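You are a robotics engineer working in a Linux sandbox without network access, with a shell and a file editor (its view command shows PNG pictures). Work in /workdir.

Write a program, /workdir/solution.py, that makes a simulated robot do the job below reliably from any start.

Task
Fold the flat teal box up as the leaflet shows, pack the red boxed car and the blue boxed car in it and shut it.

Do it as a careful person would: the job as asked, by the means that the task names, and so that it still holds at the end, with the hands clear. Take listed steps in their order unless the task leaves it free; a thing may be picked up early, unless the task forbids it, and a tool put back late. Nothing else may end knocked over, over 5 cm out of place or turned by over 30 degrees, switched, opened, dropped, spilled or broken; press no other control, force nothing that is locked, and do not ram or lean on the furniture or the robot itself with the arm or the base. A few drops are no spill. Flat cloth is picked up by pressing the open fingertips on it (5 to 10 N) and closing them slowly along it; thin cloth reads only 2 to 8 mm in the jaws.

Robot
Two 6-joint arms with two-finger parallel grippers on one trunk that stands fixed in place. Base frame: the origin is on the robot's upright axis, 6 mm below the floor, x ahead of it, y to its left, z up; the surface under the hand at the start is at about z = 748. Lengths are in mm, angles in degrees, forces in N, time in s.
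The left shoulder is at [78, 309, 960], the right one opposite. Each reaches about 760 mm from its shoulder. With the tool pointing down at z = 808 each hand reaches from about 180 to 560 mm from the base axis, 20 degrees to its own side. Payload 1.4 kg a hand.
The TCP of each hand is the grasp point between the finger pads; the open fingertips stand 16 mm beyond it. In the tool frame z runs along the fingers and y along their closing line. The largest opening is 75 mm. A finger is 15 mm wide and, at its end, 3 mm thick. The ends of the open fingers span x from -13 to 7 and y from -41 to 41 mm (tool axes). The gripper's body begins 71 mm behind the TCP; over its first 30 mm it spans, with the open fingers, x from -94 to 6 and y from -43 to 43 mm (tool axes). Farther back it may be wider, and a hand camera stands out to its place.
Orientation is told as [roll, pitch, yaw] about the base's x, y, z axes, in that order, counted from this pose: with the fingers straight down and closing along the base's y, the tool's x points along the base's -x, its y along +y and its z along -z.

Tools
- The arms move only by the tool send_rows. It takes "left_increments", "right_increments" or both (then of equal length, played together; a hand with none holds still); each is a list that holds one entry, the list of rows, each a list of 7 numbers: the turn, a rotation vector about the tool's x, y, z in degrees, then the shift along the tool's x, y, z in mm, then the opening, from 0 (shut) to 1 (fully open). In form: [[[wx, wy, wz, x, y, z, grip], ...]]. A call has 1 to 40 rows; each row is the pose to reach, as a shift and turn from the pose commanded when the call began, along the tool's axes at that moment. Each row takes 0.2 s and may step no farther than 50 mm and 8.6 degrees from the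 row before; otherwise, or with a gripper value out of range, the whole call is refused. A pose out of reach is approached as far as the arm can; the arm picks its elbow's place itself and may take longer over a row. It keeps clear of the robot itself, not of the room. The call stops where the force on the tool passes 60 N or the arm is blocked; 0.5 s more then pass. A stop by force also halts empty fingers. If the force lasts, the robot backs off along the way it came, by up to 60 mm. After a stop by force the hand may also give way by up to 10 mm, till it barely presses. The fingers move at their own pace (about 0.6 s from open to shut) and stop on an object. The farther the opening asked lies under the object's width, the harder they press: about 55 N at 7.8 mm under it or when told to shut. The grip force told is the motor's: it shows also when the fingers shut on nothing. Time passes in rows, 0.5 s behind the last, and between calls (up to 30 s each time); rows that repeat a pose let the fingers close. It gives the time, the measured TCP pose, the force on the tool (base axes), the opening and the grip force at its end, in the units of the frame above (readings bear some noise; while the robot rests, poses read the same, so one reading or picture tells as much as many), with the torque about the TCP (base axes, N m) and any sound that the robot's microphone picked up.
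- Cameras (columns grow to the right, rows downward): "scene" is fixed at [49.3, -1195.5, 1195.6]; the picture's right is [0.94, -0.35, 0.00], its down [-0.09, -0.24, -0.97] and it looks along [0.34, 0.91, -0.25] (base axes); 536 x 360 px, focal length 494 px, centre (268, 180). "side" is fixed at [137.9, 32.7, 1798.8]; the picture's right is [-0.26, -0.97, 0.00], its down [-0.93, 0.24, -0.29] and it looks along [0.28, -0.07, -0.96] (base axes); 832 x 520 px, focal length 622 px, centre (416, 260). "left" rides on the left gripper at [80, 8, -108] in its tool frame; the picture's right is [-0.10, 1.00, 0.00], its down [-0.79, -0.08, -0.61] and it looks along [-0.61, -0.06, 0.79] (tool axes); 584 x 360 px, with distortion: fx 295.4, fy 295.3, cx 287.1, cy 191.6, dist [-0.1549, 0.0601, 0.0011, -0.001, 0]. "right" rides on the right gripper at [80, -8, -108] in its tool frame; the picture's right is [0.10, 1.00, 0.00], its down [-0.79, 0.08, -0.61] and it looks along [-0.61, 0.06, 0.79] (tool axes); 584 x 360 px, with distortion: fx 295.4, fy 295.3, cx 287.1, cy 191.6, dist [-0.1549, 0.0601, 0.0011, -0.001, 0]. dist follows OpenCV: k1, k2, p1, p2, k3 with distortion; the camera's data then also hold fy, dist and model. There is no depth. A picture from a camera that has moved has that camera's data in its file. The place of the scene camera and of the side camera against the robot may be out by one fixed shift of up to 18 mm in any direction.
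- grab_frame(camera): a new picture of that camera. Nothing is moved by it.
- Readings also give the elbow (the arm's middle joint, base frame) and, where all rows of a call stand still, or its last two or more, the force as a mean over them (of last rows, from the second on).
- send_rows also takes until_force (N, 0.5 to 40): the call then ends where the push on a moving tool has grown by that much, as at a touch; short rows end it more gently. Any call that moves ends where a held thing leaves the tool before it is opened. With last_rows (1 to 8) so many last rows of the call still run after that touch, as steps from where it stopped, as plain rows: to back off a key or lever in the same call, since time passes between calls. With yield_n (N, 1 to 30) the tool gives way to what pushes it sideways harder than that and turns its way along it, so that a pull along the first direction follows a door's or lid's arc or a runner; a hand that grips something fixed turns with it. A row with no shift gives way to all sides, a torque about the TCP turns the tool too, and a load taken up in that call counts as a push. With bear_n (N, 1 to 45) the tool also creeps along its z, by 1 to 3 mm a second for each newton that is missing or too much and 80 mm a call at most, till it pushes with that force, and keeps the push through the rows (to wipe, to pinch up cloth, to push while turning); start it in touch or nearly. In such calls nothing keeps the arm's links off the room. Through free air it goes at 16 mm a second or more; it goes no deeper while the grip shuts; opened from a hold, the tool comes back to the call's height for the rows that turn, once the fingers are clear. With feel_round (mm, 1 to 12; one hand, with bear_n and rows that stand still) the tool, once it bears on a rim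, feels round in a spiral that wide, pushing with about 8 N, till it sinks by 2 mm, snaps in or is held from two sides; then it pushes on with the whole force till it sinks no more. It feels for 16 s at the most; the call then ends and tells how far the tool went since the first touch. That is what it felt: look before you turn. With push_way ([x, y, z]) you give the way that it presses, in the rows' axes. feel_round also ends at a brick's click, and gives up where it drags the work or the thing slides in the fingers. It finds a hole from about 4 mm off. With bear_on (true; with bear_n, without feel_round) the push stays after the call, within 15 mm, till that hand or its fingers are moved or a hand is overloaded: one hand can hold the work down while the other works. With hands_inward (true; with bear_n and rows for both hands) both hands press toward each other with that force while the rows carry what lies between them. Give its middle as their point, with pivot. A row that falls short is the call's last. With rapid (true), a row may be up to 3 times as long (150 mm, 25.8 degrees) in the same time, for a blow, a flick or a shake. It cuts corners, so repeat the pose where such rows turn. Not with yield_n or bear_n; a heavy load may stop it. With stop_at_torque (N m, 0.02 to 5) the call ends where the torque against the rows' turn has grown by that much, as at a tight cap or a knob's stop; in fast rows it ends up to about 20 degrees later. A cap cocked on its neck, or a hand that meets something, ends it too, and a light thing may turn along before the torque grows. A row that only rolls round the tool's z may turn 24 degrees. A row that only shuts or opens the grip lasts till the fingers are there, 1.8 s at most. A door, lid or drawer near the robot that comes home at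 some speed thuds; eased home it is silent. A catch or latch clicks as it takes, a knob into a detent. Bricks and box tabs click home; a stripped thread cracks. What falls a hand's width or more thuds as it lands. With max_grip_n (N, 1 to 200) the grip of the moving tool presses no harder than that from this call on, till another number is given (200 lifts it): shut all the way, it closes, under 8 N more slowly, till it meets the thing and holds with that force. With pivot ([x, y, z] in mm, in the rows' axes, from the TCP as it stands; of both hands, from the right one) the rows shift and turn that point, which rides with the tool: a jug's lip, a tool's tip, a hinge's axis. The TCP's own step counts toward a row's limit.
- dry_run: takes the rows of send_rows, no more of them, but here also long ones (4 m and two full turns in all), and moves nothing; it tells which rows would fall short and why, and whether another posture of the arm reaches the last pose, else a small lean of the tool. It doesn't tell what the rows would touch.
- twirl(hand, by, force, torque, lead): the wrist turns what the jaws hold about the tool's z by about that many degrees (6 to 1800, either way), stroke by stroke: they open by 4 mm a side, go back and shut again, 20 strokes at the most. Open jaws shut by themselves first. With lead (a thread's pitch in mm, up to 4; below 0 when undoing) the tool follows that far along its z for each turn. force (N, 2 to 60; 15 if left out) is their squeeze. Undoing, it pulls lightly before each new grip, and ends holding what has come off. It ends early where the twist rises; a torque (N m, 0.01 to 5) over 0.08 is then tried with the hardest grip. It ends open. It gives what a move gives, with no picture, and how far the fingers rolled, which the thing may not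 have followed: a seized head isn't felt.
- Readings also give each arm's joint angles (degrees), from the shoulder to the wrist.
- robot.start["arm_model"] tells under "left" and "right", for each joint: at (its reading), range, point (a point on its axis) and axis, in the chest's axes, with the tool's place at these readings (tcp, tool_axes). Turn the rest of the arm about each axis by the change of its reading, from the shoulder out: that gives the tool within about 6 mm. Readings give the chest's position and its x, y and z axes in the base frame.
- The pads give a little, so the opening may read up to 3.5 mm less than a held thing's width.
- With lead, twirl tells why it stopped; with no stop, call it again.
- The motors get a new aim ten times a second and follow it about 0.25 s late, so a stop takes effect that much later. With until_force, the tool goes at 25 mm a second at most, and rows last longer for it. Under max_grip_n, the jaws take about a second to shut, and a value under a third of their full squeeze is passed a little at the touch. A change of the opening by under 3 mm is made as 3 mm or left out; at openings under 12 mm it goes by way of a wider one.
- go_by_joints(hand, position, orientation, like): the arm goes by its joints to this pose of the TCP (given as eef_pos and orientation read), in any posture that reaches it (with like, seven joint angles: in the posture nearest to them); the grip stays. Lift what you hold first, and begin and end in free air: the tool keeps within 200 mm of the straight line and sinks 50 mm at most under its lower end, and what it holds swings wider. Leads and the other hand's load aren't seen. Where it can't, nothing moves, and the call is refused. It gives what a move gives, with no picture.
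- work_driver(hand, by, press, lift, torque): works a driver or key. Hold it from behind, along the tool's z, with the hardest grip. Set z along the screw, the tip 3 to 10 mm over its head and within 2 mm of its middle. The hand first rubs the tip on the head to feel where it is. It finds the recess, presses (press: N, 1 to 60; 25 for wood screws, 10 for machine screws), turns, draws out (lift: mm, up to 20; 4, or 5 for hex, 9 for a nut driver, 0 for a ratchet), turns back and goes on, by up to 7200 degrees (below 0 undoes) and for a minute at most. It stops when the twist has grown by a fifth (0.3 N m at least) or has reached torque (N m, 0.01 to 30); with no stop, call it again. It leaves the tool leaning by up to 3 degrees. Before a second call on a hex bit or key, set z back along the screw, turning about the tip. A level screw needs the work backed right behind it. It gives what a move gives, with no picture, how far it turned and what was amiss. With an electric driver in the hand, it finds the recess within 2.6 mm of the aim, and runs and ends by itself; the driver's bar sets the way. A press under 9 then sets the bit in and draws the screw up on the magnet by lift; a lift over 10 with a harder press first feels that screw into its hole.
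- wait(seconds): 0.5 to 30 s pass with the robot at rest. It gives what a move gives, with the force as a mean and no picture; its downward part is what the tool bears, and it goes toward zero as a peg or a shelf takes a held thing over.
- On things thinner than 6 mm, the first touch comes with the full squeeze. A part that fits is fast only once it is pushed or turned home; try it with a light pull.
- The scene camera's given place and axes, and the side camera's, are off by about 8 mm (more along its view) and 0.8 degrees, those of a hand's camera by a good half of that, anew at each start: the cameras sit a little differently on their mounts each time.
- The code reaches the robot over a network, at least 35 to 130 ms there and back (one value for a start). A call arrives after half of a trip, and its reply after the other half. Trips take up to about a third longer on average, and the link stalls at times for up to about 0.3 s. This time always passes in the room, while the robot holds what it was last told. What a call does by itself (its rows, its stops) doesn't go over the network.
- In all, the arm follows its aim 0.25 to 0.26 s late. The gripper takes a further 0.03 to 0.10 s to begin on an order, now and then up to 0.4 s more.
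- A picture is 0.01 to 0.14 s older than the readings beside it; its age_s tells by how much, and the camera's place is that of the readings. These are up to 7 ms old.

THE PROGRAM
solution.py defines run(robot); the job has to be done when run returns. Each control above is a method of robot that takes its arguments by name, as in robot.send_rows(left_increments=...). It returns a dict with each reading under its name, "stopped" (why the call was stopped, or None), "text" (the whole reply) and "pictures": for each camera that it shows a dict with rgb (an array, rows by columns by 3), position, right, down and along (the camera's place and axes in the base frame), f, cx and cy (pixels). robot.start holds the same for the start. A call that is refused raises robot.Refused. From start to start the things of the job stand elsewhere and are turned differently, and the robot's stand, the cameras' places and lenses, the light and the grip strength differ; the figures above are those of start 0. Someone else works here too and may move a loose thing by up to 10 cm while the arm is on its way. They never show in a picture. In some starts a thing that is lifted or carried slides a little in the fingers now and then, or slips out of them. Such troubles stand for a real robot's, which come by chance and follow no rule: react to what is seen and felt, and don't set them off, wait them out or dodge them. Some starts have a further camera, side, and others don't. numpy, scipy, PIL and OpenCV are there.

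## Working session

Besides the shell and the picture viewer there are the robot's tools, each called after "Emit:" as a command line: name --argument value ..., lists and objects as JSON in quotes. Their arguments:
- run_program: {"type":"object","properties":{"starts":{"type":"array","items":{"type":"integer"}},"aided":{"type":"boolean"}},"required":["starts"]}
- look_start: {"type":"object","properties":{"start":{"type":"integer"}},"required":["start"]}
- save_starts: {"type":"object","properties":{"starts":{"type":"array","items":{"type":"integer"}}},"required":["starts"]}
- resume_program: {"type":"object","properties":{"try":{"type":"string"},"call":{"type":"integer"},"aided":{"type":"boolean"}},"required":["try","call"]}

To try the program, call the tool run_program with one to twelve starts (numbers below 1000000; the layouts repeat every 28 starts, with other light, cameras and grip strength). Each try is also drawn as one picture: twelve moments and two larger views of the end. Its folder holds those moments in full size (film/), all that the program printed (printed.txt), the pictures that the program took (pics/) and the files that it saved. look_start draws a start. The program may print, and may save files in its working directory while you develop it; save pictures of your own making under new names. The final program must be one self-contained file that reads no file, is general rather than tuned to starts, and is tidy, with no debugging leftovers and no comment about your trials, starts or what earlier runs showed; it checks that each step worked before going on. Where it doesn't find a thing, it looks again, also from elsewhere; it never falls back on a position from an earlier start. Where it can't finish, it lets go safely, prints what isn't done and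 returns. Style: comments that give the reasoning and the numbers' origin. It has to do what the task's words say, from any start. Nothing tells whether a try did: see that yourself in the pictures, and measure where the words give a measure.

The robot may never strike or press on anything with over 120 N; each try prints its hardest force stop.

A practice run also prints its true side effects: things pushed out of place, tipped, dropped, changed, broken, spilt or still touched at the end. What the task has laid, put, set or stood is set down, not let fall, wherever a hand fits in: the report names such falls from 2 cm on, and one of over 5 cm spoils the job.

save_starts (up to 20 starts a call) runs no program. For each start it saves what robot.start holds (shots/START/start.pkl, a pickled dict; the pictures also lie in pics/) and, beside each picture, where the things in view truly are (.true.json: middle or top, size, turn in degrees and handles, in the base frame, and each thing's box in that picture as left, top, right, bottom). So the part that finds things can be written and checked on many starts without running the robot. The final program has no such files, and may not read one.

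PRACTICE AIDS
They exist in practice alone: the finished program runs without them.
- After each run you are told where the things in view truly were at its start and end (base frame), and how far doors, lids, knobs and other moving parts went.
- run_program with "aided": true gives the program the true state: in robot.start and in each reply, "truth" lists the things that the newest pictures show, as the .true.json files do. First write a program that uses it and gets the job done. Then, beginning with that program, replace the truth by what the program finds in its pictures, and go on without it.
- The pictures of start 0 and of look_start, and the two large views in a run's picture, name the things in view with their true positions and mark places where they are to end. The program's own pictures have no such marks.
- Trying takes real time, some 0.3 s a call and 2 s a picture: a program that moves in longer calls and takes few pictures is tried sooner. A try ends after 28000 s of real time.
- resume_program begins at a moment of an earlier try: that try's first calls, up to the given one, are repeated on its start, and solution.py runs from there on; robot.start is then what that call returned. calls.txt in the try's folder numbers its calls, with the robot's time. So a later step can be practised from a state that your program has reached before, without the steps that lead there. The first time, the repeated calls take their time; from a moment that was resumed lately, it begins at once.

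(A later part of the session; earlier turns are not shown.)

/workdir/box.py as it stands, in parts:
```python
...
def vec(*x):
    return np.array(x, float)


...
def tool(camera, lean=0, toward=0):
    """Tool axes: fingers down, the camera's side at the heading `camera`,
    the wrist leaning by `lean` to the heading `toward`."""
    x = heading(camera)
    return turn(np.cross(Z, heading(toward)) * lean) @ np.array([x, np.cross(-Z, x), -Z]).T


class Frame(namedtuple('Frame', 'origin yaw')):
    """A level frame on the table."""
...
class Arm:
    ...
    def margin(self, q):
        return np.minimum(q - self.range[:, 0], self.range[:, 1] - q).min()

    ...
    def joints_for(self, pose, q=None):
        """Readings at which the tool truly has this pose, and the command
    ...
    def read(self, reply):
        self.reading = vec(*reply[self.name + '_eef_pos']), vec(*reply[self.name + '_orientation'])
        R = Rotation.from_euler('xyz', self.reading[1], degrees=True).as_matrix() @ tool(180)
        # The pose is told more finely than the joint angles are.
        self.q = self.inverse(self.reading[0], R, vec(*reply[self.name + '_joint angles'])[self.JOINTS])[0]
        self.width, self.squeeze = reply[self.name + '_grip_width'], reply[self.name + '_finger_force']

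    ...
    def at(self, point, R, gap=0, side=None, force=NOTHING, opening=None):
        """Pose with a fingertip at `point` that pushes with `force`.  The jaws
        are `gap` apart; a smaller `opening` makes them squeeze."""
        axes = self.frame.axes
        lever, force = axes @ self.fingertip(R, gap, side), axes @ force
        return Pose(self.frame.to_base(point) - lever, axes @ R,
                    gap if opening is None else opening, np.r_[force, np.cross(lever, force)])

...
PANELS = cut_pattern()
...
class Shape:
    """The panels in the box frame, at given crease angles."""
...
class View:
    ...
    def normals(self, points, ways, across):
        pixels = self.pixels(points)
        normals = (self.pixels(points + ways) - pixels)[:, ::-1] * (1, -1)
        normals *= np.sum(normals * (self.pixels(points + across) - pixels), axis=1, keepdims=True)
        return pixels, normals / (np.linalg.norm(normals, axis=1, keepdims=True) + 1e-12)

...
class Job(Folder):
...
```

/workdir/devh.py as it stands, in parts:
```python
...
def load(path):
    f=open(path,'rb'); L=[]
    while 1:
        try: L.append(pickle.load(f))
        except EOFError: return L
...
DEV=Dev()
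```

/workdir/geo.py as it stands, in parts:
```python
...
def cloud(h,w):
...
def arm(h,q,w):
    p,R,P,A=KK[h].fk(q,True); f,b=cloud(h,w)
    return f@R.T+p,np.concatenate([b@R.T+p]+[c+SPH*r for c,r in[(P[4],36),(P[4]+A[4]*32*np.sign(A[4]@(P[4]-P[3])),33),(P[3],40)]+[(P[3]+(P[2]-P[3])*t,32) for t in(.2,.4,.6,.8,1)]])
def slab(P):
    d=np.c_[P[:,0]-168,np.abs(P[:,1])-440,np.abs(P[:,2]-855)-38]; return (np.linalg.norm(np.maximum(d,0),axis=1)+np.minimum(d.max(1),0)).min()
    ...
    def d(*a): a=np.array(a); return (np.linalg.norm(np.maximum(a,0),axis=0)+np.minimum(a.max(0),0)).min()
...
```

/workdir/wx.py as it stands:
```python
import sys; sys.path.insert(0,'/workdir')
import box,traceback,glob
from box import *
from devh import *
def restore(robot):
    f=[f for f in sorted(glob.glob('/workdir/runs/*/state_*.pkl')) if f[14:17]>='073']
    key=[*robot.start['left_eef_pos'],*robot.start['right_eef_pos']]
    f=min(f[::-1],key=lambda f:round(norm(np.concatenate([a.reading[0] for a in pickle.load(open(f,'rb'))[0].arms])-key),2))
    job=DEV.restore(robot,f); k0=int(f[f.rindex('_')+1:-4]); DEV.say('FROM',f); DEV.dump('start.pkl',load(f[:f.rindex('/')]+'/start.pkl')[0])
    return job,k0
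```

```bash
cd /workdir && cat src/c_*.py src/d_*.py devh.py geo.py d.sh
```

```text
# --------------------------------------------------------- model of the box

CARD = 3.0


class Panel:
    """A convex piece of card, hinged on its parent along a line that lies
    `hinge` mm from the origin toward `out`.  Positive angles fold it up."""

    def __init__(self, parent, out, hinge, outline):
        self.parent, self.out, self.hinge = parent, out, hinge
        self.pivot, self.axis = out * hinge + Z * CARD / 2, np.cross(out, Z)
        self.corners = np.c_[outline, np.zeros(len(outline))]
        self.length = (self.corners @ out).max() - hinge
        self.sides = np.roll(self.corners, -1, axis=0) - self.corners
        normals = np.cross(self.sides, Z) / np.linalg.norm(self.sides, axis=1, keepdims=True)
        normals *= np.sign(normals[0] @ (self.corners[0] - self.corners.mean(0)))
        self.normals = np.vstack([normals, Z, -Z])
        self.limits = np.r_[np.sum(normals * self.corners, axis=1), CARD, 0]

    def covers(self, points):
        return np.all(points @ self.normals[:-2].T <= self.limits[:-2], axis=-1)


def cut_pattern():
    """The blank, as measured in rectified close-ups."""
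    def both(*half):
        return list(half) + [(u, -v) for u, v in half[::-1]]

    panels = {
        'floor': Panel(None, U, 0, both((69, 76.5), (-69, 76.5))),
        'front wall': Panel('floor', -U, 69, both((-69, 77.3), (-111.9, 77.3))),
        'wall top': Panel('front wall', -U, 111.9, both((-111.9, 74), (-118.8, 74))),
        'inner wall': Panel('wall top', -U, 118.8, both((-118.8, 74), (-160.3, 71.5))),
        'back wall': Panel('floor', U, 69, both((69, 76.5), (112.1, 76.5))),
        'lid': Panel('back wall', U, 112.1, both((112.1, 72.3), (240.5, 72.3))),
        'flap': Panel('lid', U, 240.5, both((240.5, 67), (276.3, 55))),
    }
    for side, s in (('left', 1), ('right', -1)):
        wall = side + ' wall'
        for name, parent, out, hinge, outline in (
                (' wall', 'floor', s * V, 76.5, [(-66.5, 76.5), (66.5, 76.5), (66.5, 120), (-66.5, 120)]),
                (' front ear', wall, -U, 65.6, [(-65.6, 80), (-65.6, 118.2), (-102, 118.2), (-121, 108), (-121, 80)]),
                (' back ear', wall, U, 65.6, [(65.6, 80), (65.6, 118), (98, 118), (116.3, 108), (116.3, 80)]),
                (' tab', 'inner wall', -U, 160.3, [(-160.3, 59.5), (-163.2, 59.5), (-163.2, 25.5), (-160.3, 25.5)]),
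                (' slot', 'floor', U, 0, [(-64.6, 24), (-59.6, 24), (-59.6, 60.3), (-64.6, 60.3)]),
                (' wing', 'lid', s * V, 71.8, [(120, 71.8), (234, 71.8), (222, 106.8), (157, 106.8),
                                               (145, 100.5), (135, 94), (126, 85.5), (121.5, 79)])):
            panels[side + name] = Panel(parent, out, hinge, np.array(outline) * (1, s))
        panels[side + ' slot'].limits[-2] += 0.05       # a slot is drawn as a patch on the floor
    return panels


def lineage(name):
    return [name] + lineage(PANELS[name].parent) if name else []


def teal_faces(name):
    """Both faces and the creases are teal; cut edges show the brown flutes."""
    panel = PANELS[name]
    beside = panel.corners + panel.sides / 2 + panel.normals[:-2]
    creases = np.any([other.covers(beside) for other in PANELS.values()], axis=0)
    return np.r_[creases, True, True] & ('slot' not in name)


def edge_samples(pitch=4):
    """Panel number, place and direction of points along every edge."""
    samples = [(k, corner + side * t + Z * z, side / norm(side))
               for k, panel in enumerate(PANELS.values())
               for corner, side in zip(panel.corners, panel.sides)
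               for t in np.linspace(0, 1, int(norm(side) / pitch) + 2)[1:-1]
               for z in (0, CARD)]
    return map(np.array, zip(*samples))


PANELS = cut_pattern()
NAMES = list(PANELS)
TEAL_FACES = [teal_faces(name) for name in NAMES]
TURNS_WITH = np.array([[hinge in lineage(name) for hinge in NAMES] for name in NAMES])
EDGE_PANEL, EDGE_POINT, EDGE_WAY = edge_samples()
# Points on the backs of the shut fingers, from their tips, in the tool's axes.
SHUT_FINGERS = np.array([(x, s * np.interp(z, (0, 16, 36, 56), (2.2, 5, 11, 19)), -z)
                         for z in range(0, 60, 2) for s in (-1, 1)
                         for x in np.linspace(-np.interp(z, (0, 51, 68), (5, 55, 94)), 5.5, 8)])


class Shape:
    """The panels in the box frame, at given crease angles."""

    def __init__(self, angles):
        self.places = {None: (np.eye(3), NOTHING)}
        for name, panel in PANELS.items():
            R, t = self.places[panel.parent]
            folded = R @ turn(panel.axis * angles.get(name, 0))
            self.places[name] = folded, t + (R - folded) @ panel.pivot
        self.R, self.t = (np.array([self.places[name][k] for name in NAMES]) for k in (0, 1))

    def spot(self, name, reach, along, z):
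        """The point of a panel `reach` from its crease and `along` that crease,
        z above its outer face; and the way in which folding moves it."""
        panel, (R, t) = PANELS[name], self.places[name]
        return R @ (panel.out * (panel.hinge + reach) + abs(panel.axis) * along + Z * z) + t, R[:, 2]

    def touch(self, name, reach, along, R):
        """Like spot, for the tips of shut fingers that just touch the outer face."""
        panel, (point, normal) = PANELS[name], self.spot(name, reach, along, 0)
        fingers = SHUT_FINGERS @ R.T @ self.places[name][0]
        over = panel.covers(fingers + panel.out * (panel.hinge + reach) + abs(panel.axis) * along)
        return point - normal * fingers[over, 2].max(), normal

    def cast(self, eye, points):
        """Whether the rays from the eye through the points first meet teal."""
        teal, depth = np.zeros(len(points), bool), np.full(len(points), np.inf)
        for panel, faces, R, t in zip(PANELS.values(), TEAL_FACES, self.R, self.t):
            normals = panel.normals @ R.T
            rate = normals @ (points - eye).T + 1e-9
            cross = (panel.limits - normals @ (eye - t))[:, None] / rate
            entries = np.where(rate < 0, cross, 0)
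            entry = entries.max(0)
            hit = (entry < np.where(rate > 0, cross, np.inf).min(0)) & (entry < depth)
            teal[hit], depth[hit] = faces[entries[:, hit].argmax(0)], entry[hit]
        return teal

    def edges(self, eye, width, wanted):
        """The wanted edge samples that the eye sees between teal and something
        else, both at least `width` radians wide: their numbers, places and
        directions, and the way from the teal side to the other."""
        points = np.einsum('nij,nj->ni', self.R[EDGE_PANEL], EDGE_POINT) + self.t[EDGE_PANEL]
        index = np.flatnonzero(wanted(points))
        points, ways = points[index], np.einsum('nij,nj->ni', self.R[EDGE_PANEL[index]], EDGE_WAY[index])
        distance = np.linalg.norm(points - eye, axis=1)
        across = np.cross(ways, points - eye)
        across /= np.linalg.norm(across, axis=1, keepdims=True)
        offsets = np.array([-width * distance, -0.2 + 0 * distance, 0.2 + 0 * distance, width * distance])
        teal = self.cast(eye, (points + offsets[..., None] * across).reshape(-1, 3)).reshape(4, -1)
        keep = (teal[0] == teal[1]) & (teal[1] != teal[2]) & (teal[2] == teal[3])
        across[teal[2]] *= -1
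        return index[keep], points[keep], ways[keep], across[keep]


# ----------------------------------------------------------- seeing the box

Fit = namedtuple('Fit', 'frame angles axes origin covariance found share seen')
# Outline of a finger: z, x of its back, its thickness (tool frame).
FINGER = ((17, -7, 3), (-20, -42, 12), (-58, -94, 29))
# How far a fit may stray from the expected tilts, yaw (degrees) and x, y, z.
CALIBRATED = vec(.3, .3, 4, 12, 12, 1.2)
UNCALIBRATED = vec(10, 10, 10, 60, 60, 60)


class View:
    """A hand camera's picture, with the camera's place at that moment."""

    def __init__(self, arm, picture):
        self.arm, self.q, self.lens = arm, arm.q, picture
        self.locate()
        self.rgb = picture['rgb'].astype(np.float32)
        r, g, b = np.moveaxis(cv2.GaussianBlur(self.rgb, (0, 0), 0.6), 2, 0)
        self.cyan = (g + b) / 2 - r
        # +1 on teal in any light; -1 on wood, grey and the blue car.
        teal = (self.cyan - 2.5 * np.maximum(b - 1.3 * g, 0)) / (r + g + b + 30)
        # Slits and far cut edges are too thin to lose the colour: they count by their dip.
        around = cv2.morphologyEx(self.cyan, cv2.MORPH_CLOSE, np.ones((7, 7)))
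        dip = (around - self.cyan) / (abs(around) + 12)
        self.teal = np.maximum(np.minimum((teal - 0.055) / 0.045, 1) - 4 * np.maximum(dip - 0.15, 0), -1)
        self.free = self.not_robot()

    def locate(self):
        """Work out the camera's place with the arm's present calibration."""
        (p, R, _, _), (place, axes) = self.arm.chain(self.q + self.arm.offset(self.q)), self.arm.mount()
        self.eye, self.axes, self.tip = p + R @ place, R @ axes, p + TIP * R[:, 2]

    def in_lens(self, points):
        """Pixels of points in the camera's frame; far off for those out of view."""
        k1, k2, p1, p2, _ = self.lens['dist']
        depth = np.maximum(points[..., 2], 1e-3)
        x, y = points[..., 0] / depth, points[..., 1] / depth
        rr = np.minimum(x * x + y * y, 3)
        x, y = np.clip(x, -9, 9), np.clip(y, -9, 9)
        radial = 1 + rr * (k1 + k2 * rr) + 2 * (p1 * y + p2 * x)
        return np.stack([self.lens['f'] * (x * radial + p2 * rr) + self.lens['cx'] - 0.5,
                         self.lens['fy'] * (y * radial + p1 * rr) + self.lens['cy'] - 0.5], axis=-1)

    def pixels(self, points):
        return self.in_lens((points - self.eye) @ self.axes)

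    @staticmethod
    def lookup(image, pixels):
        column, row = np.moveaxis(np.rint(pixels).astype(int), -1, 0)
        return image[row.clip(0, image.shape[0] - 1), column.clip(0, image.shape[1] - 1)]

    def not_robot(self):
        free = np.zeros(self.teal.shape, np.uint8)
        free[1:300, 1:-1] = 1               # the gripper's body fills the rows below
        for arm in self.arm.link.arms:
            p, R, joints, _ = arm.chain(arm.q + arm.offset(arm.q))
            for s in (-1, 1):
                finger = np.array([(x, s * (arm.width / 2 + y), z) for z, back, thick in FINGER
                                   for x in (back, 7) for y in (0, thick)]) @ R.T + p
                if ((finger - self.eye) @ self.axes[:, 2]).min() > 30:
                    cv2.fillConvexPoly(free, cv2.convexHull(self.pixels(finger).astype(np.int32)), 0)
            balls = [(p + R @ vec(x, 0, z), radius) for x, z, radius in HAND_BALLS]
            balls += [(centre, 40) for centre in np.linspace(joints[2], joints[3], 6)]
            for centre, radius in balls if arm is not self.arm else ():
                depth = (centre - self.eye) @ self.axes[:, 2]
                if depth > radius:
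                    cv2.circle(free, self.pixels(centre).astype(int).tolist(),
                               int(1.15 * radius * self.lens['f'] / depth), 0, -1)
        return cv2.erode(free, np.ones((9, 9), np.uint8)) > 0

    def normals(self, points, ways, across):
        pixels = self.pixels(points)
        normals = (self.pixels(points + ways) - pixels)[:, ::-1] * (1, -1)
        normals *= np.sum(normals * (self.pixels(points + across) - pixels), axis=1, keepdims=True)
        return pixels, normals / (np.linalg.norm(normals, axis=1, keepdims=True) + 1e-12)

    @staticmethod
    def drops(image, pixels, normals, offsets):
        """By how much the image falls over 2 px, at offsets along the normals."""
        at = pixels[:, None] + normals[:, None] * offsets[..., None]
        before, after = (map_coordinates(image, np.moveaxis(at + s * normals[:, None], 2, 0)[::-1],
                                         order=1, mode='nearest') for s in (-1, 1))
        return before - after

    def find_edges(self, pixels, normals, reach):
        """Offsets along the normals to where the teal ends, and which were found."""
        offsets = np.arange(-reach, reach + 0.1, 0.5)
        drops = self.drops(self.teal, pixels, normals, offsets)
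        drops *= self.lookup(self.free, pixels[:, None] + normals[:, None] * offsets[:, None])
        best = np.argmax(drops * np.exp(-0.5 * (offsets / reach) ** 2), axis=1)
        # The unscaled colour difference tells the exact place: blur doesn't shift it.
        near = offsets[best, None] + np.arange(-2, 2.1, 0.5)
        weights = self.drops(self.cyan, pixels, normals, near)
        weights = np.maximum(weights - 0.6 * weights.max(1, keepdims=True), 1e-6)
        return np.sum(weights * near, 1) / weights.sum(1), drops[np.arange(len(best)), best] > 0.6

    def match(self, shape, axes, origin, reach, panels=True):
        """The model's edges in view, and where the picture has them."""
        index, points, ways, across = shape.edges(
            (self.eye - origin) @ axes, 1.7 / self.lens['f'],
            lambda points: panels & self.lookup(self.free, self.pixels(points @ axes.T + origin)))
        points = points @ axes.T + origin
        pixels, normals = self.normals(points, ways @ axes.T, across @ axes.T)
        return (index, points, pixels, normals) + self.find_edges(pixels, normals, reach)

    def search(self, frame, angles, reach, swing, step):
        """The frame within `reach` and `swing` that has most teal just inside
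        the box's outline and least just outside, with that score."""
        eye, margin = frame.from_base(self.eye), 1.1 * step
        _, points, _, across = Shape(angles).edges(eye, margin / norm(eye), lambda points: points[:, 0] < np.inf)
        every = len(points) // 90 + 1
        probes = np.array([points - margin * across, points + margin * across])[:, ::every]
        grid = np.arange(-reach, reach + 0.1, step)
        shifts = np.array([(x, y, 0) for x in grid for y in grid])
        teal, best = cv2.GaussianBlur(self.teal, (0, 0), 1.5) * self.free, []
        for yaw in np.linspace(-swing, swing, 2 * int(swing / step * 2) + 1):
            turned = Frame(frame.origin, frame.yaw + yaw)
            inside, outside = self.lookup(teal, self.pixels(turned.to_base(probes)[:, None] + shifts[:, None]))
            # An outline across plain card or plain table counts against a place.
            scores = (np.sum(inside - outside - 0.6 * abs(inside * outside), axis=1)
                      - np.linalg.norm(shifts, axis=1) / step / 3 - abs(yaw) / step)
            best.append((scores.max(), Frame(frame.origin + shifts[scores.argmax()], turned.yaw)))
        return max(best, key=lambda b: b[0])

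    def scan(self, fit, name, low, high):
        """The angle of one crease at which most edges are where they should be."""
        k = NAMES.index(name)
        panels = (TURNS_WITH[:, k] | TURNS_WITH[k])[EDGE_PANEL]

        def score(angle):
            offsets, found = self.match(Shape({**fit.angles, name: angle}), fit.axes, fit.origin, 4, panels)[4:]
            return np.sum(found * np.exp(-0.5 * (offsets / 2) ** 2) - 0.35) - 0.01 * abs(angle - fit.angles[name])

        return max(np.arange(low, high + 1, 2.0), key=score)

    def fit(self, frame, angles, spread=CALIBRATED, play=None, reaches=(10, 6, 4, 2.5, 2.5), skip=()):
        """Refine the box's pose and crease angles on the edges.  `play` tells by
        how much each crease may have changed; panels in `skip` are left out.
        The pose turns about the fingertip, where it has to be right."""
        spread = np.r_[spread, [(play or {}).get(name, 0.01) for name in NAMES]]
        panels = ~TURNS_WITH[:, [NAMES.index(name) for name in skip]].any(1)[EDGE_PANEL]
        x = np.zeros(len(spread))

        def state():
            R = turn(x[:3])
            return (R @ frame.axes, self.tip + R @ (frame.origin - self.tip) + x[3:6],
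                    {name: angles.get(name, 0) + change for name, change in zip(NAMES, x[6:])})

        for reach in reaches:
            axes, origin, now = state()
            shape = Shape(now)
            index, points, pixels, normals, offsets, found = self.match(shape, axes, origin, reach, panels)
            # Pixels that an edge shifts per mm that its point moves, then per unknown.
            rate = np.array([np.sum((self.pixels(points + e) - pixels) * normals, 1) for e in np.eye(3)]).T
            J = [np.radians(np.cross(points - self.tip, rate)), rate]
            for k, panel in enumerate(PANELS.values()):
                pivot = axes @ (shape.R[k] @ panel.pivot + shape.t[k]) + origin
                J.append(np.radians(np.cross(points - pivot, rate) @ axes @ shape.R[k] @ panel.axis)
                         * TURNS_WITH[EDGE_PANEL[index], k])
            J, change = np.column_stack(J), np.zeros(len(x))
            for scale in (1, 0.5, 0.25, 0.25):
                # Neighbouring samples share their errors: each counts as good to 2 px.
                weights = found / (1 + ((offsets - J @ change) / (scale * reach)) ** 2) / 2 ** 2
                covariance = np.linalg.inv((J.T * weights) @ J + np.diag(spread ** -2))
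                change = covariance @ ((J.T * weights) @ offsets - x / spread ** 2)
            x += change
        good = found & (abs(offsets - J @ change) < 1.3)
        axes, origin, now = state()
        yaw = frame.yaw + x[2]
        level = Frame(self.tip - turn(Z * yaw) @ axes.T @ (self.tip - origin), yaw)
        seen = dict(zip(NAMES, np.bincount(EDGE_PANEL[index], good, len(NAMES))))
        return Fit(level, now, axes, origin, covariance, good.sum(), good.sum() / max(len(good), 1), seen)

"""development hooks: logging, truth, checkpoints"""
import pickle, numpy as np
from lib0 import SHORT
np.set_printoptions(precision=1,suppress=True,linewidth=170)
LONG={v:k for k,v in {'LS':'left wall','RS':'right wall','LFE':'left front ear','RFE':'right front ear','LBE':'left back ear','RBE':'right back ear','FW':'front wall','WT':'wall top','IW':'inner wall','BW':'back wall','LID':'lid','LW':'left wing','RW':'right wing','FL':'flap'}.items()}
def load(path):
    f=open(path,'rb'); L=[]
    while 1:
        try: L.append(pickle.load(f))
        except EOFError: return L
class Counted:
    def __init__(s,r): s._r=r; s.start=r.start; s.Refused=r.Refused; DEV.take(r.start)
    def __getattr__(s,k):
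        f=getattr(s._r,k)
        def g(**a):
            DEV.n+=1; r=f(**a); DEV.take(r); return r
        return g
class Dev:
    n=0; t=0; tips=[]; ang={}; seen={}; box=None; cars=[]; truth=[]; verbose=True; dry=False
    def take(s,r):
        s.t=r.get('t',s.t); s.truth=r.get('truth',[]); cars=[]
        for t in s.truth:
            n=t['name']
            if n=='flat teal box': s.box=[*t['centre'],(t['yaw']+270)%360-180,t['tilt']]
            elif n[14:] in SHORT: s.ang[SHORT[n[14:]]]=t['now']
            elif n=='boxed car': cars.append(t)
        s.cars=cars
    def dump(s,name,x):
        if not s.dry:
            with open(name,'ab') as f: pickle.dump(x,f)
    def say(s,*a):
        if not s.dry:
            with open('dev.txt','a') as f: print(f'{s.n} {s.t:.0f}s',*a,file=f)
    def log(s,link,todo):
        r=link.reply; note=[l for l in r['text'].split('\n') if not l.startswith(('stops so far','t:','left_','right_','left joints','right joints','chest','truth'))]
        if note: s.say('NOTE',note)
        s.dump('log.pkl',dict(n=s.n,t=r['t'],**{a.name:dict(frm=a.sent,path=np.array([q for q,_ in todo.get(a,[])[:40]]),q=a.q,w=a.width,bias=a.bias,F=r[a.name+'_ft_force'],tip=a.tip()) for a in link.arms}))
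    def note(s,tag,arm=None,side=None):
        ch=' '.join(f'{k}{v:.0f}' for k,v in sorted(s.ang.items()) if abs(v-s.seen.get(k,0))>1.5 and not s.seen.update({k:v}))
        b=s.box and ' '.join(f'{x:.0f}' for x in s.box)
        s.say(tag,*([arm.tip(side),arm.width,f'g{arm.squeeze:.0f}'] if arm else []),'' if b==s.seen.get('box') else f'<{b}>',ch); s.seen['box']=b
    off=None
    def rel(s,frame):
        "frame error against the truth, in the box's axes, less the calibration's own shift"
        from box import Frame,vec,wrap
        if not s.box or s.off is None: return ''
        t=Frame(s.off.to_base(vec(*s.box[:3])),s.box[3]+s.off.yaw); return np.r_[t.from_base(frame.origin),wrap(frame.yaw-t.yaw)]
    def anchor(s,job):
        from box import Frame,vec,turn,Z
        if not s.box: return
        y=job.frame.yaw-s.box[3]; s.off=Frame(job.frame.origin-turn(Z*y)@vec(*s.box[:3]),y); s.say('anchor',job.frame.origin-s.box[:3],round(y,1))
        for c in job.cars: s.car(job,[],c)
    def keep(s,job,view,**k):
        a=view.arm; s.dump('looks.pkl',dict(n=s.n,h=a.name,c=view.lens,q=view.q,arms=[(b.q,b.width,b.errors) for b in job.arms],frame=tuple(job.frame),angles=dict(job.angles),unsure=dict(job.unsure),ang=dict(s.ang),box=s.box,cars=s.cars,**k))
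    def look(s,job,view,fit,tag):
        s.keep(job,view,tag=tag,fit=(fit.angles,fit.axes,fit.origin))
        if tag=='survey': return
        d=np.sqrt(np.diag(fit.covariance))[6:]
        s.say(tag,view.arm.name[0],f'{fit.share:.2f}/{fit.found}',s.rel(fit.frame),*[f"{LONG[k]}{'?' if k in job.unsure else ''}{a:.0f}/{s.ang.get(LONG[k],0):.0f}~{e:.1f}" for (k,a),e in zip(fit.angles.items(),d) if k in LONG and (k in job.unsure or s.ang and abs(a-s.ang.get(LONG[k],0))>4)])
    def tips_seen(s,job,arm,side,tag=''):
        "both fingertips in the box frame as the camera tells them, against the readings"
        from box import View,UNCALIBRATED,vec,turn
        if s.dry: return
        v=View(arm,job.link.picture(arm)); ang={k:s.ang.get(n,0) for k,n in LONG.items()}
        f=v.fit(arm.frame,ang,UNCALIBRATED,reaches=(16,12,8,5,2.5,2.5)); p,R=arm.pose()
        s.keep(job,v,tag='tips')
        s.note(f"{tag} {f.share:.2f}/{f.found} seen {(p+arm.fingertip(R,arm.width,arm.frame.axes@side)-f.origin)@f.axes} {(p+arm.fingertip(R,arm.width,-arm.frame.axes@side)-f.origin)@f.axes} read {arm.tip(-side)} F{job.link.reply[arm.name+'_ft_force']} g{job.link.reply[arm.name+'_finger_force']}",arm,side)
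    def trouble(s,e):
        import traceback
        s.note('TROUBLE '+str(e)+' '+' '.join(f'{f.name}:{f.lineno}' for f in traceback.extract_tb(e.__traceback__)[1:] if f.name not in ('expect','go','move','play')))
    def views(s,job):
        from box import vec,tool
        for arm,vp in ((job.left,(325,60,75,-10,75,260)),(job.left,(325,60,115,10,115,240)),(job.right,(325,-60,156,10,156,240))):
            try: arm.travel(job.viewpoint(arm,*vp)); s.peek(job,arm); job.park(arm)
            except Exception as e: s.say('view',e)
    def peek(s,job,arm):
        from box import View
        if not s.dry: s.keep(job,View(arm,job.link.picture(arm)),tag='peek')
    def car(s,job,views,colour):
        from box import wrap,vec
        c=job.cars[colour]; e=''
        if views: s.keep(job,views[-1],tag='car',colour=colour,car=tuple(c))
        if s.cars and s.off is not None:
            t=min(s.cars,key=lambda t:np.linalg.norm(t['centre']-c.place)); e=np.r_[(c.place-s.off.to_base(t['centre']))[:2],wrap(c.yaw-t['yaw']-s.off.yaw,180)]
        s.say('car',colour,c.place,f'{c.yaw:.0f} score {c.score:.2f} err',e)
    def save(s,job,name):
        if s.dry: return
        l=job.link; r,rep=l.robot,l.reply; l.robot=l.reply=None
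        pickle.dump((job,s.n,s.ang,s.off),open(f'state_{name}.pkl','wb')); l.robot,l.reply=r,rep; s.say('SAVED',name)
    def restore(s,robot,path):
        job,s.n,ang,s.off=pickle.load(open(path,'rb')); s.ang.update(ang); job.link.robot=Counted(robot); job.link.reply=robot.start; job.link.__dict__.setdefault("clicks",0); return job
DEV=Dev()
from core import *
from scipy.spatial import cKDTree
ST=pickle.load(open('/workdir/shots/6/start.pkl','rb')); KK={h:Kin(ST,h) for h in('left','right')}
def tool(z,x):
    z=np.array(z,float); z/=np.linalg.norm(z); x=np.array(x,float); x-=z*(x@z); x/=np.linalg.norm(x); return np.array([x,np.cross(z,x),z]).T
def grid(*r,s=6): return np.stack(np.meshgrid(*[np.linspace(a,b,max(2,int((b-a)/s)+1)) for a,b in r]),-1).reshape(-1,3)
def cloud(h,w):
    sg=1 if h=='left' else -1; F=[]
    for z in np.arange(16,-62,-4.):
        x0=np.interp(-z,[-16,0,20,35,52],[-5,-20,-40,-55,-94]); t=np.interp(-z,[-16,0,20,40,55],[2.2,5,11,19,27])
        for x in np.linspace(x0,6,max(2,int((6-x0)/6))):
            for s in(-1,1): F+=[(x,s*(w/2+.5),z),(x,s*min(w/2+.5+t,max(45,w/2+8)),z)]
    body=grid((-94,6),(-45,45),(-85,-62),s=10)
    cyl=[(-44.5+29*np.cos(a),29*np.sin(a),z) for a in np.linspace(0,6.28,16) for z in range(-200,-84,10)]
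    cam=np.r_[grid((73,103),(8*sg-12,8*sg+12),(-135,-105),s=10),np.linspace((-15,0,-150),(80,8*sg,-130),12)]
    return np.array(F),np.r_[body,cyl,cam]
SPH=np.array([v for v in grid((-1,1),(-1,1),(-1,1),s=1) if v.any()]); SPH/=np.linalg.norm(SPH,axis=1)[:,None]
def arm(h,q,w):
    p,R,P,A=KK[h].fk(q,True); f,b=cloud(h,w)
    return f@R.T+p,np.concatenate([b@R.T+p]+[c+SPH*r for c,r in[(P[4],36),(P[4]+A[4]*32*np.sign(A[4]@(P[4]-P[3])),33),(P[3],40)]+[(P[3]+(P[2]-P[3])*t,32) for t in(.2,.4,.6,.8,1)]])
def slab(P):
    d=np.c_[P[:,0]-168,np.abs(P[:,1])-440,np.abs(P[:,2]-855)-38]; return (np.linalg.norm(np.maximum(d,0),axis=1)+np.minimum(d.max(1),0)).min()
def ik(h,p,R,q0=None):
    best=None
    for q in ([q0] if q0 is not None else [])+[np.array([np.degrees(np.arctan2(p[1]-KK[h].pt[0][1],p[0]-60)),30,90,40,90,r]) for r in(-70,70)]:
        q,e,m=KK[h].ik(p,R,q); q[5]=(q[5]+180)%360-180; m=np.minimum(q-KK[h].rng[:,0],KK[h].rng[:,1]-q).min()
        if e>1: m=-99
        if best is None or m>best[1]: best=(q,m)
        if m>0: break
    return best
def chk(h,c,yaw,tip,R,w=0,zt=738,q0=None):
    B=rv([0,0,yaw]); Rw=B@R; p=np.array([*c,zt])+B@np.array(tip,float)-Rw@TIP
    q,m=ik(h,p,Rw,q0)
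    return q,m,slab(np.concatenate(arm(h,q,w)))
def room(P,z):
    """clearance to the zones where other things stand in some layout"""
    def d(*a): a=np.array(a); return (np.linalg.norm(np.maximum(a,0),axis=0)+np.minimum(a.max(0),0)).min()
    x,y,h=P[:,0],P[:,1],P[:,2]-z
    return min(d(315-x,328-y,h-173),d(445+.6*h-x,300-abs(y),h-265),d(265-y,h-28),d(y+225,h-28),d(608+.55*h-x,h-265))
#!/bin/bash
# d.sh RUN_START FROM TO : log lines by call number
awk -v a=$2 -v b=$3 '$1>=a && $1<=b' runs/${1/_/_start}/dev.txt | sed -E 's/WT90\S+ //; s/IW90\S+//; s/\[ +/[/g; s/ +\]/]/g; s/ +/ /g; s/ [0-9]+s / /' | cut -c1-${4:-150}
```

```bash
cd /workdir && cat > t20.py <<'E'
import geo,pickle,numpy as np,itertools
from box import *
from devh import *
DEV.dry=True
class Rb: start=pickle.load(open('shots/6/start.pkl','rb')); Refused=Exception
job=Job(Rb); L,R_=job.arms
from scipy.spatial import cKDTree
def dist(P,angles,names):
    sh=Shape(angles); d=[]
    for n in names:
        R,t=sh.places[n]; p=PANELS[n]; e=((P-t)@R)@p.normals.T-p.limits
        d.append(np.hypot(np.maximum(e[:,:-2].max(1),0),np.maximum(e[:,-2:].max(1),0)).min())
    return min(d)
res=[]
for cam,lean,tw,z in itertools.product((260,270,280,290,300),(25,30,35,40,45),(120,130,140,150,160,175),(15,25)):
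    R=tool(cam,lean,tw); f,b=geo.cloud('left',0); P=(np.r_[f,b]-Z*16)@R.T+(-73,0,z)
    c=min(dist(P,{'back wall':bw,'lid':l,'flap':fl},['flap','lid']) for l in range(34,73,6) for fl in(50,) for bw in (91,))
    wall=dist(P[P[:,2]>z+12],{'front wall':90},['front wall'])
    low=P[:,2].min()
    m=99;s=999;ok=True
    for dx,dy,da in((0,0,0),(-15,0,-5),(-15,0,5),(0,15,5),(-10,10,-5),(15,0,0),(0,-15,0)):
        L.frame=Frame(vec(325+dx,60+dy,738),-66+da)
        for pt in((-73,0,z),(-88,0,z),(-105,0,80)):
            p=L.at(pt,R)
            try: q=L.joints_for(p)[0]
            except Trouble: m=-9;break
            m=min(m,L.margin(q)); s=min(s,geo.slab(np.concatenate(geo.arm('left',q,0))))
        if m<0:break
    res.append((c,cam,lean,tw,z,m,s,low,wall))
for r in sorted(res,reverse=True):
    if r[5]>6 and r[6]>25 and r[0]>4 and r[7]>10: print(np.round(r))
E
python t20.py | head -50
```

```text
(no output)
```

```bash
cd /workdir && ./d.sh 073_1 316 345 140; ./d.sh 072_102 0 9999 140 | tail -28
```

```text
316 SAVED 10
318 look l 0.93/174 [-0.4 -1.6 -0.1 -0.5] BW?36/36~1.8
321 look r 0.96/415 [0.3 -1.4 -0.6 -0.1] 
325 up [52.4 -3.9 147.6] 71.9 g0 <324 62 739 -66 1> BW91 LID8
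326 slid 50 [59.5 -1.3 92.5] 71.9 g0 <325 63 739 -65 0> LID10
327 34 [47.9 0.3 84.6] 71.9 g0 <325 65 739 -65 0> LID22
329 arc [24.4 0. 66.6] [25.5 -2.8 58.5] 71.9 g0 <289 133 739 -64 0> BW62 LID9
330 shove 2.2 lag -6.3 [24.4 0. 66.6] [25.1 -3.6 59.5] 71.9 g0 <289 134 739 -64 0> 
331 backed [0.4 -0. 0.9] [24.7 -3.6 58.4] 55.0 g0 <286 141 739 -64 0> BW58
334 68 67 4.0 [-66.1 0. 81.8] rear [73.2 -4.1 27.9] [-66.9 1.8 81.8] 0.0 g36 
335 68 82 4.0 [-62.7 0. 78.1] rear [64.9 -4.7 32.] [-50.6 5.9 78.1] 0.0 g36 <282 147 739 -64 0> 
336 68 108 4.0 [-55.1 0. 74.] rear [63.7 -4.3 33.3] [-38.9 8.9 76.] 0.0 g37 <281 148 739 -64 0> 
337 68 108 2.0 [-55.1 0. 74.] rear [65.8 -2.8 33.4] [-44.1 4.9 74.5] 0.0 g36 
338 73 106 2.0 [-57.8 0. 63.2] rear [64.2 -1.6 32.8] [-46.7 5. 64.5] 0.0 g36 <281 149 739 -63 0> 
339 79 103 2.0 [-60.1 0. 50.] rear [64.9 -1.4 29.3] [-49.2 4.7 49.7] 0.0 g36 
340 eased BW55
342 pressed [30.8 -7.9 28.3] 70.0 g0 <280 151 739 -63 0> BW53
303 SAVED 5
305 look l 0.95/146 [2. -0.2 0.5 0.] BW?36/38~2.7
308 car red [493.5 215. 732.2] 0 score 0.95 err [-1.7 2.5 1.2]
310 gripped red [180. 0. -0.] [-77.2 208.9 6.8] 35.0 g12 <324 59 733 -66 0> WT82
313 set red [-0.6 -3.7 4.4] [-0.8 27.9 11.] 35.0 g12 
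316 SAVED 6
319 car blue [250.5 -250. 732.2] 92 score 0.58 err [1.1 1.5 3.7]
321 gripped blue [272. 0. -0.] [257.5 -197. 8.] 35.5 g12 
324 set blue [1.3 0.3 3.4] [8.4 -27.9 10.7] 35.5 g13 
327 SAVED 7
329 look l 0.97/189 [0.7 -1.7 -0.4 0.1] BW?38/38~1.7
332 look r 0.83/333 [0.9 -2.1 -0.2 0.5] 
336 up [52.5 -1.9 147.6] 72.0 g0 <323 60 734 -67 1> BW91 LID8
337 slid 52 [59.6 -0.9 94.6] 72.0 g0 <323 60 733 -66 0> LID11
338 34 [44.1 -1. 88.7] 72.0 g0 <323 60 734 -66 0> LID27
340 arc [22.5 0. 67.4] [21.6 -0.5 68.3] 72.0 g0 <323 61 733 -66 0> LID61
341 shove 2.2 lag 0.4 [22.5 0. 67.4] [21.4 -0.7 68.3] 72.0 g0 
342 backed [-0. 0. -0.1] [21.7 -0.7 66.8] 57.0 g0 <323 62 733 -66 0> 
345 68 66 4.0 [-66.3 0. 82.2] rear [71.6 -0.3 34.1] [-67.8 0. 83.] 0.0 g37 FL76 LID64
346 68 81 4.0 [-63. 0. 78.3] rear [70.2 -0.6 34.5] [-56.6 0.2 78.8] 0.0 g38 FL102
347 68 108 4.0 [-55.1 0. 74.] rear [69.6 -0.4 34.5] [-48.5 0.1 74.9] 0.0 g38 BW88 FL117 LID67
348 68 108 2.3 [-55.1 0. 74.] rear [69.9 -0.3 34.1] [-49.7 0.1 74.5] 0.0 g38 FL115
349 73 106 2.0 [-57.8 0. 63.2] rear [68.8 -0.6 31.3] [-54.1 0.5 63.9] 0.0 g38 BW86 FL108 LID74
350 79 103 2.0 [-60.1 0. 50.] rear [68.6 -0.6 30.9] [-56.7 0.6 50.] 0.0 g38 FL105 LBE89 LID80 RBE89
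351 eased <323 61 733 -66 0> FL91 LID82
353 pressed [16.8 -1.6 44.6] 70.8 g2 <322 63 733 -66 0> FL87 LID92
357 look l 0.77/122 [-0. -1.1 0.4 0.] BW?89/87~1.2 LID?68/92~2.6
358 off 
```

```bash
cd /workdir && sed -i 's/^for r in sorted(res,reverse=True):/pickle.dump(res,open("t20.pkl","wb"))\nfor r in sorted(res,reverse=True):/; s/if r\[5\]>6 and r\[6\]>25 and r\[0\]>4 and r\[7\]>10/if r[5]>0 and r[6]>10/' t20.py && python t20.py | head -30
```

```text
[ 11. 300.  45. 160.  15.  22.  12.  -1.   5.]
[  7. 300.  45. 160.  25.  22.  13.   9.   5.]
[  7. 300.  45. 150.  15.  29.  31.  -4.   5.]
[  6. 290.  45. 150.  15.  31.  18.  -1.   5.]
[  6. 300.  40. 160.  15.  22.  14.  10.   4.]
[  4. 290.  45. 150.  25.  31.  19.   9.   5.]
[  4. 300.  45. 150.  25.  29.  33.   6.   5.]
[  3. 300.  40. 150.  15.  29.  31.   6.   4.]
[  3. 300.  40. 160.  25.  22.  15.  20.   4.]
[  2. 290.  45. 140.  15.  38.  37.  -4.   4.]
[  2. 290.  40. 150.  15.  30.  18.  10.   4.]
[  2. 300.  35. 160.  15.  22.  16.  12.   3.]
[  1. 280.  45. 140.  15.  39.  27.  -1.   5.]
[  1. 300.  45. 140.  25.  37.  54.   4.   3.]
[  1. 300.  40. 150.  25.  29.  34.  16.   4.]
[  1. 280.  45. 140.  25.  39.  27.   9.   5.]
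[  1. 300.  45. 140.  15.  37.  51.  -6.   3.]
[  1. 290.  40. 150.  25.  30.  19.  20.   4.]
[  1. 270.  45. 140.  15.  40.  19.   3.   6.]
[  0. 290.  45. 140.  25.  38.  39.   6.   4.]
[  0. 270.  45. 140.  25.  40.  19.  13.   6.]
[  0. 290.  35. 150.  15.  30.  18.  12.   3.]
[  0. 300.  45. 130.  25.  33.  69.   4.   2.]
[  0. 300.  45. 130.  15.  33.  69.  -6.   2.]
[  0. 300.  45. 120.  25.  26.  79.   7.   0.]
[  0. 300.  45. 120.  15.  26.  79.  -3.   0.]
[  0. 300.  40. 140.  25.  36.  52.  15.   3.]
[  0. 300.  40. 140.  15.  36.  49.   5.   3.]
[  0. 300.  40. 130.  25.  36.  67.  15.   1.]
[  0. 300.  40. 130.  15.  36.  67.   5.   1.]
```

```bash
cd /workdir && python - <<'E'
import re
s=open('t20.py').read()
s=s.replace("for cam,lean,tw,z in itertools.product((260,270,280,290,300),(25,30,35,40,45),(120,130,140,150,160,175),(15,25)):","for cam,lean,tw,z,v in itertools.product((270,285,300),(30,35,40),(140,150,160,175),(18,),(25,35,42)):")
s=s.replace("(-73,0,z)","(-73,v,z)").replace("(-88,0,z)","(-88,v,z)").replace("(-105,0,80)","(-105,v,80)").replace("res.append((c,cam,lean,tw,z,","res.append((c,cam,lean,tw,v,").replace("r[6]>10","r[6]>28 and r[7]>7")
open('t20.py','w').write(s)
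E
python t20.py | head -24
```

```text
[ 12. 300.  40. 140.  42.  37.  86.   8.   3.]
[  9. 300.  35. 140.  42.  39.  83.  15.   2.]
[  8. 300.  40. 150.  42.  39.  68.   9.   4.]
[  8. 285.  40. 140.  42.  36.  66.  11.   4.]
[  7. 300.  40. 140.  35.  38.  80.   8.   3.]
[  6. 300.  30. 140.  42.  41.  81.  15.   1.]
[  5. 300.  35. 150.  42.  39.  68.  15.   2.]
[  5. 300.  40. 160.  42.  32.  51.  13.   4.]
[  5. 300.  40. 160.  35.  30.  45.  13.   4.]
[  5. 300.  40. 160.  25.  28.  36.  13.   4.]
[  5. 285.  40. 160.  42.  34.  32.  15.   5.]
[  5. 285.  35. 140.  42.  39.  64.  15.   3.]
[  4. 270.  40. 140.  42.  36.  53.  15.   5.]
[  4. 285.  40. 150.  42.  41.  50.  15.   5.]
[  3. 300.  35. 140.  35.  40.  77.  15.   2.]
[  3. 270.  40. 150.  42.  43.  38.  15.   6.]
[  3. 270.  40. 150.  35.  41.  32.  15.   6.]
[  3. 300.  40. 150.  35.  38.  62.   9.   4.]
[  3. 300.  30. 150.  42.  38.  68.  15.   1.]
[  3. 300.  35. 175.  42.  23.  30.  15.   4.]
[  3. 300.  40. 150.  25.  35.  53.   9.   4.]
[  2. 285.  40. 140.  35.  38.  60.  11.   4.]
[  2. 285.  40. 150.  35.  40.  44.  15.   5.]
[  2. 285.  40. 150.  25.  37.  35.  15.   5.]
```

```bash
cd /workdir && python - <<'E'
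s=open('t20.py').read()
s=s.replace("(270,285,300),(30,35,40),(140,150,160,175),(18,),(25,35,42)","(315,325,335,345),(28,33,38),(130,145,160,175),(22,),(0,20,35)").replace("range(34,73,6)","range(34,71,4)").replace("for fl in(50,)","for fl in(54,)")
open('t20.py','w').write(s)
E
python t20.py | head -24; python -c "
import pickle;print(pickle.load(open('/workdir/shots/6/start.pkl','rb'))['arm_model']['left']['range'])"
```

```text
[ 10. 345.  38. 175.  35.   1.  35.  16.   4.]
[ 10. 345.  38. 145.  35.  12.  59.  16.   4.]
[  9. 345.  38. 160.  35.   7.  49.  17.   4.]
[  9. 345.  38. 160.  20.   4.  35.  17.   4.]
[  9. 335.  38. 145.  35.  22.  73.  16.   2.]
[  8. 335.  38. 175.  35.  12.  42.  16.   4.]
[  8. 335.  38. 175.  20.   9.  31.  16.   4.]
[  7. 335.  38. 160.  35.  17.  64.  17.   3.]
[  7. 335.  38. 160.  20.  15.  51.  17.   3.]
[  7. 335.  38. 160.   0.  11.  33.  17.   3.]
[  7. 345.  38. 145.  20.   9.  46.  16.   4.]
[  7. 345.  38. 145.   0.   5.  28.  16.   4.]
[  7. 325.  38. 175.  35.  16.  49.  17.   4.]
[  7. 325.  38. 175.  20.  13.  38.  17.   4.]
[  6. 325.  38. 145.  35.  32.  81.  18.   2.]
[  6. 335.  33. 145.  35.  19.  73.  19.   1.]
[  6. 345.  33. 145.  35.   8.  59.  19.   1.]
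[  6. 315.  38. 130.  35.  32.  95.  17.   0.]
[  6. 325.  38. 130.  35.  33.  95.  16.   0.]
[  5. 345.  33. 160.  35.   5.  49.  19.   2.]
[  5. 345.  33. 160.  20.   2.  36.  19.   2.]
[  5. 335.  38. 130.  35.  24.  82.  16.   1.]
[  5. 345.  38. 130.  35.  14.  69.  19.   2.]
[  5. 315.  38. 175.  35.  18.  45.  19.   4.]
[[-148.0, 173.0], [-88.0, 118.0], [0.0, 0.0], [2.0, 175.0], [-88.0, 88.0], [2.0, 178.0], [-118.0, 118.0]]
```

```bash
cd /workdir && grep -hE "NOTE" runs/07[2-9]*/dev.txt | cut -d' ' -f4- | cut -c1-330 | sed -E 's/[0-9.]+/N/g' | sort | uniq -c | sort -rn | head; grep -E "TROUBLE|NOTE" runs/073_start9/dev.txt | cut -c1-400; ./d.sh 073_9 321 340 120
```

```text
      7 ['heard: click, click']
      2 ["left hand out of reach, approached as far as the arm can: row N (row N: the arm can't take that pose from this posture; short by N mm and N degrees)"]
      1 ['stopped in row N (right hand): the held thing left the tool; the commanded pose is now the measured one']
193 366s NOTE ['heard: click, click']
272 542s NOTE ['stopped in row 9 (right hand): the held thing left the tool; the commanded pose is now the measured one']
325 650s TROUBLE the fingers did not get down beside the blue car pack_blue:1716 pack:1227 pick_car:1173  
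340 671s TROUBLE the fingers did not get down beside the blue car pack_blue:1716 pack:1227 pick_car:1173  
355 692s TROUBLE the fingers did not get down beside the blue car pack_blue:1716 pack:1227 pick_car:1173  
321 SAVED 9
324 car blue [251.5 -250.5 739.7] 90 score 0.95 err [0.3 1.5 0.6]
325 TROUBLE the fingers did not get down beside the blue car pack_blue:1716 pack:1227 pick_car:1173 
333 let go 
335 look l 0.93/218 [1. 1.9 -0.2 0.1] BW?33/34~1.1 FL?55/58~2.2 LBE?90/90~1.4 LW?91/91~1.3 RBE?90/91~1.6 RW?90/92~0.8
339 car blue [251.5 -250.5 739.7] 90 score 0.95 err [0.3 1.5 0.6]
340 TROUBLE the fingers did not get down beside the blue car pack_blue:1716 pack:1227 pick_car:1173 
```

```bash
cd /workdir && cat bites.py; python bites.py 073 | cut -c1-260; ls runs | tail -12; cat w_bite.py
```

```text
"""strokes per panel: width/grip at shut, and the angle reached"""
import sys,glob,re
for a in sys.argv[1:]:
  for r in sorted(glob.glob(f'/workdir/runs/{a}*')):
    ang={}; out=[]; cur=None; last=None
    for l in open(r+'/dev.txt'):
        w=l.split()
        if w[2] in('look','NOTE','car','stance','bring'): continue
        if w[2]=='shut':
            t=[float(x) for x in re.search(r'\[(.*?)\]',l)[1].split()]; m=re.search(r'\] (\S+) g(\S+)',l)
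            n=('LS' if t[1]>0 else 'RS') if t[0]<100 else 'FL' if abs(t[1])<12 else 'LW' if t[1]>0 else 'RW'
            cur=(n,ang.get(n,0),float(m[1]),m[2])
        for k,v in re.findall(r'\b([A-Z]+)(-?\d+)',l): ang[k]=int(v)
        if w[2]=='open' and cur:
            n=cur[0]; out.append((f' |{n} ' if n!=last else '')+(f'({cur[2]:.0f}g{cur[3]})' if cur[1]<8 else '')+str(ang.get(n,0))); last=n
    print(r[14:],' '.join(out)[:420])
073_start1  |RS (68g20)30 69  |LS (69g18)30 69  |RW (67g20)28 92  |LW (67g20)30 93  |FL (65g18)34 69
073_start2 
073_start3  |RS (68g17)26 65  |LS (69g17)30 68  |RW (67g16)29 91  |LW (66g18)32 93  |FL (66g16)35 67
073_start4  |RS (68g19)26 67
073_start5  |RS (67g16)21 47 60  |LS (68g16)9 30 64  |RW (63g12)25 77 90  |LW (65g16)0 (65g16)0 (65g16)0 (63g15)0 (65g16)0 (65g15)0 (66g17)0 (66g15)0 (65g15)0 (64g15)0 (64g16)0 (66g16)0 (63g16)0 (64g12)0 (63g14)0 (63g15)0 (64g15)0 (65g14)0 (64g16)0 (64g14)0 (6
073_start7  |RS (68g16)0 (68g16)0 (68g16)0 (68g16)0 (68g16)0 (67g16)0 (68g16)0 (68g16)0 (68g16)0 (68g17)0 (69g16)0 (68g16)0 (68g17)0 (67g16)0 (68g16)0 (67g16)4 (70g16)24 68  |LS (67g16)18 34 70  |RW (65g17)26 91  |LW (67g16)10 38 72 93  |FL (68g17)31 70
073_start8  |RS (67g17)30 68  |LS (68g17)29 67  |RW (70g12)30 90  |LW (66g17)38 90  |FL (67g12)38 69
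073_start9  |RS (70g16)18 48 69  |LS (69g17)28 69  |RW (67g17)30 92  |LW (67g17)29 91  |FL (66g17)33 12 58
073_start1
073_start2
073_start3
073_start4
073_start5
073_start7
073_start8
073_start9
074_start7
075_start7
076_start5
077_start5
import sys; sys.path.insert(0,'/workdir')
from wx import *
class End(Exception): pass
old=Folder.straddle
def straddle(self, arm, name, hinge, R, peak, tilt):
    
    panel=PANELS[name]; inside=min(panel.length + 7, 70 - panel.length)
    def pose(a, gap, force=0, bite=0, shove=0, height=0):
        return arm.at(hinge - panel.out * inside + Z * height, turn(panel.axis * a) @ R, gap, -panel.out, -(Z + panel.out * shove) * force, max(gap - bite, 0))
    def st():
        y=arm.frame.axes.T@arm.pose()[1][:,1]; y=y*np.sign(y@panel.out); F=arm.frame.axes.T@vec(*self.link.reply[arm.name+'_ft_force'])
        return f"| t{np.degrees(np.arcsin(y[2])):.1f} w{arm.width:.0f} g{arm.squeeze:.0f} F{F@panel.out:.0f},{F@abs(panel.axis):.0f},{F[2]:.0f} A{DEV.ang.get(LONG[name]):.1f}"
    for level,grip,shove in ((-2.7,20,.16),(-2.7,27,.16),(-2.7,20,0),(-2.7,27,0),(-2.7,20,.08),(-3.5,27,.3)):
        hard=46
        self.hover(arm, hinge + Z * 68, R); b=np.array(DEV.box[:2])
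        arm.go(pose(level - 1, OPEN, height=13), step=15)
        arm.go(pose(level - 1, OPEN), pose(level - 1, OPEN, 4), pose(level, OPEN, hard, 0, shove/2), pose(level, 70, hard, 13, shove/2), step=6, rest=4, grip=grip)
        a=[st()]
        for x in (2,5,8,12):
            arm.go(pose(x,69-x/5,hard,11,shove),swing=3.3,rest=1); a+=[st()]
            if DEV.ang.get(LONG[name])>19: break
        DEV.say('X',level,grip,shove,*a,np.round(DEV.box[:2]-b))
        arm.go(pose(x,OPEN,hard),pose(0,OPEN),pose(0,OPEN,height=13),step=15)
    raise End
Folder.straddle=straddle
def run(robot):
    job,k=restore(robot)
    try: STEPS[k if k<20 else 6 if job.holder else 1][1](job)
    except End: pass
```

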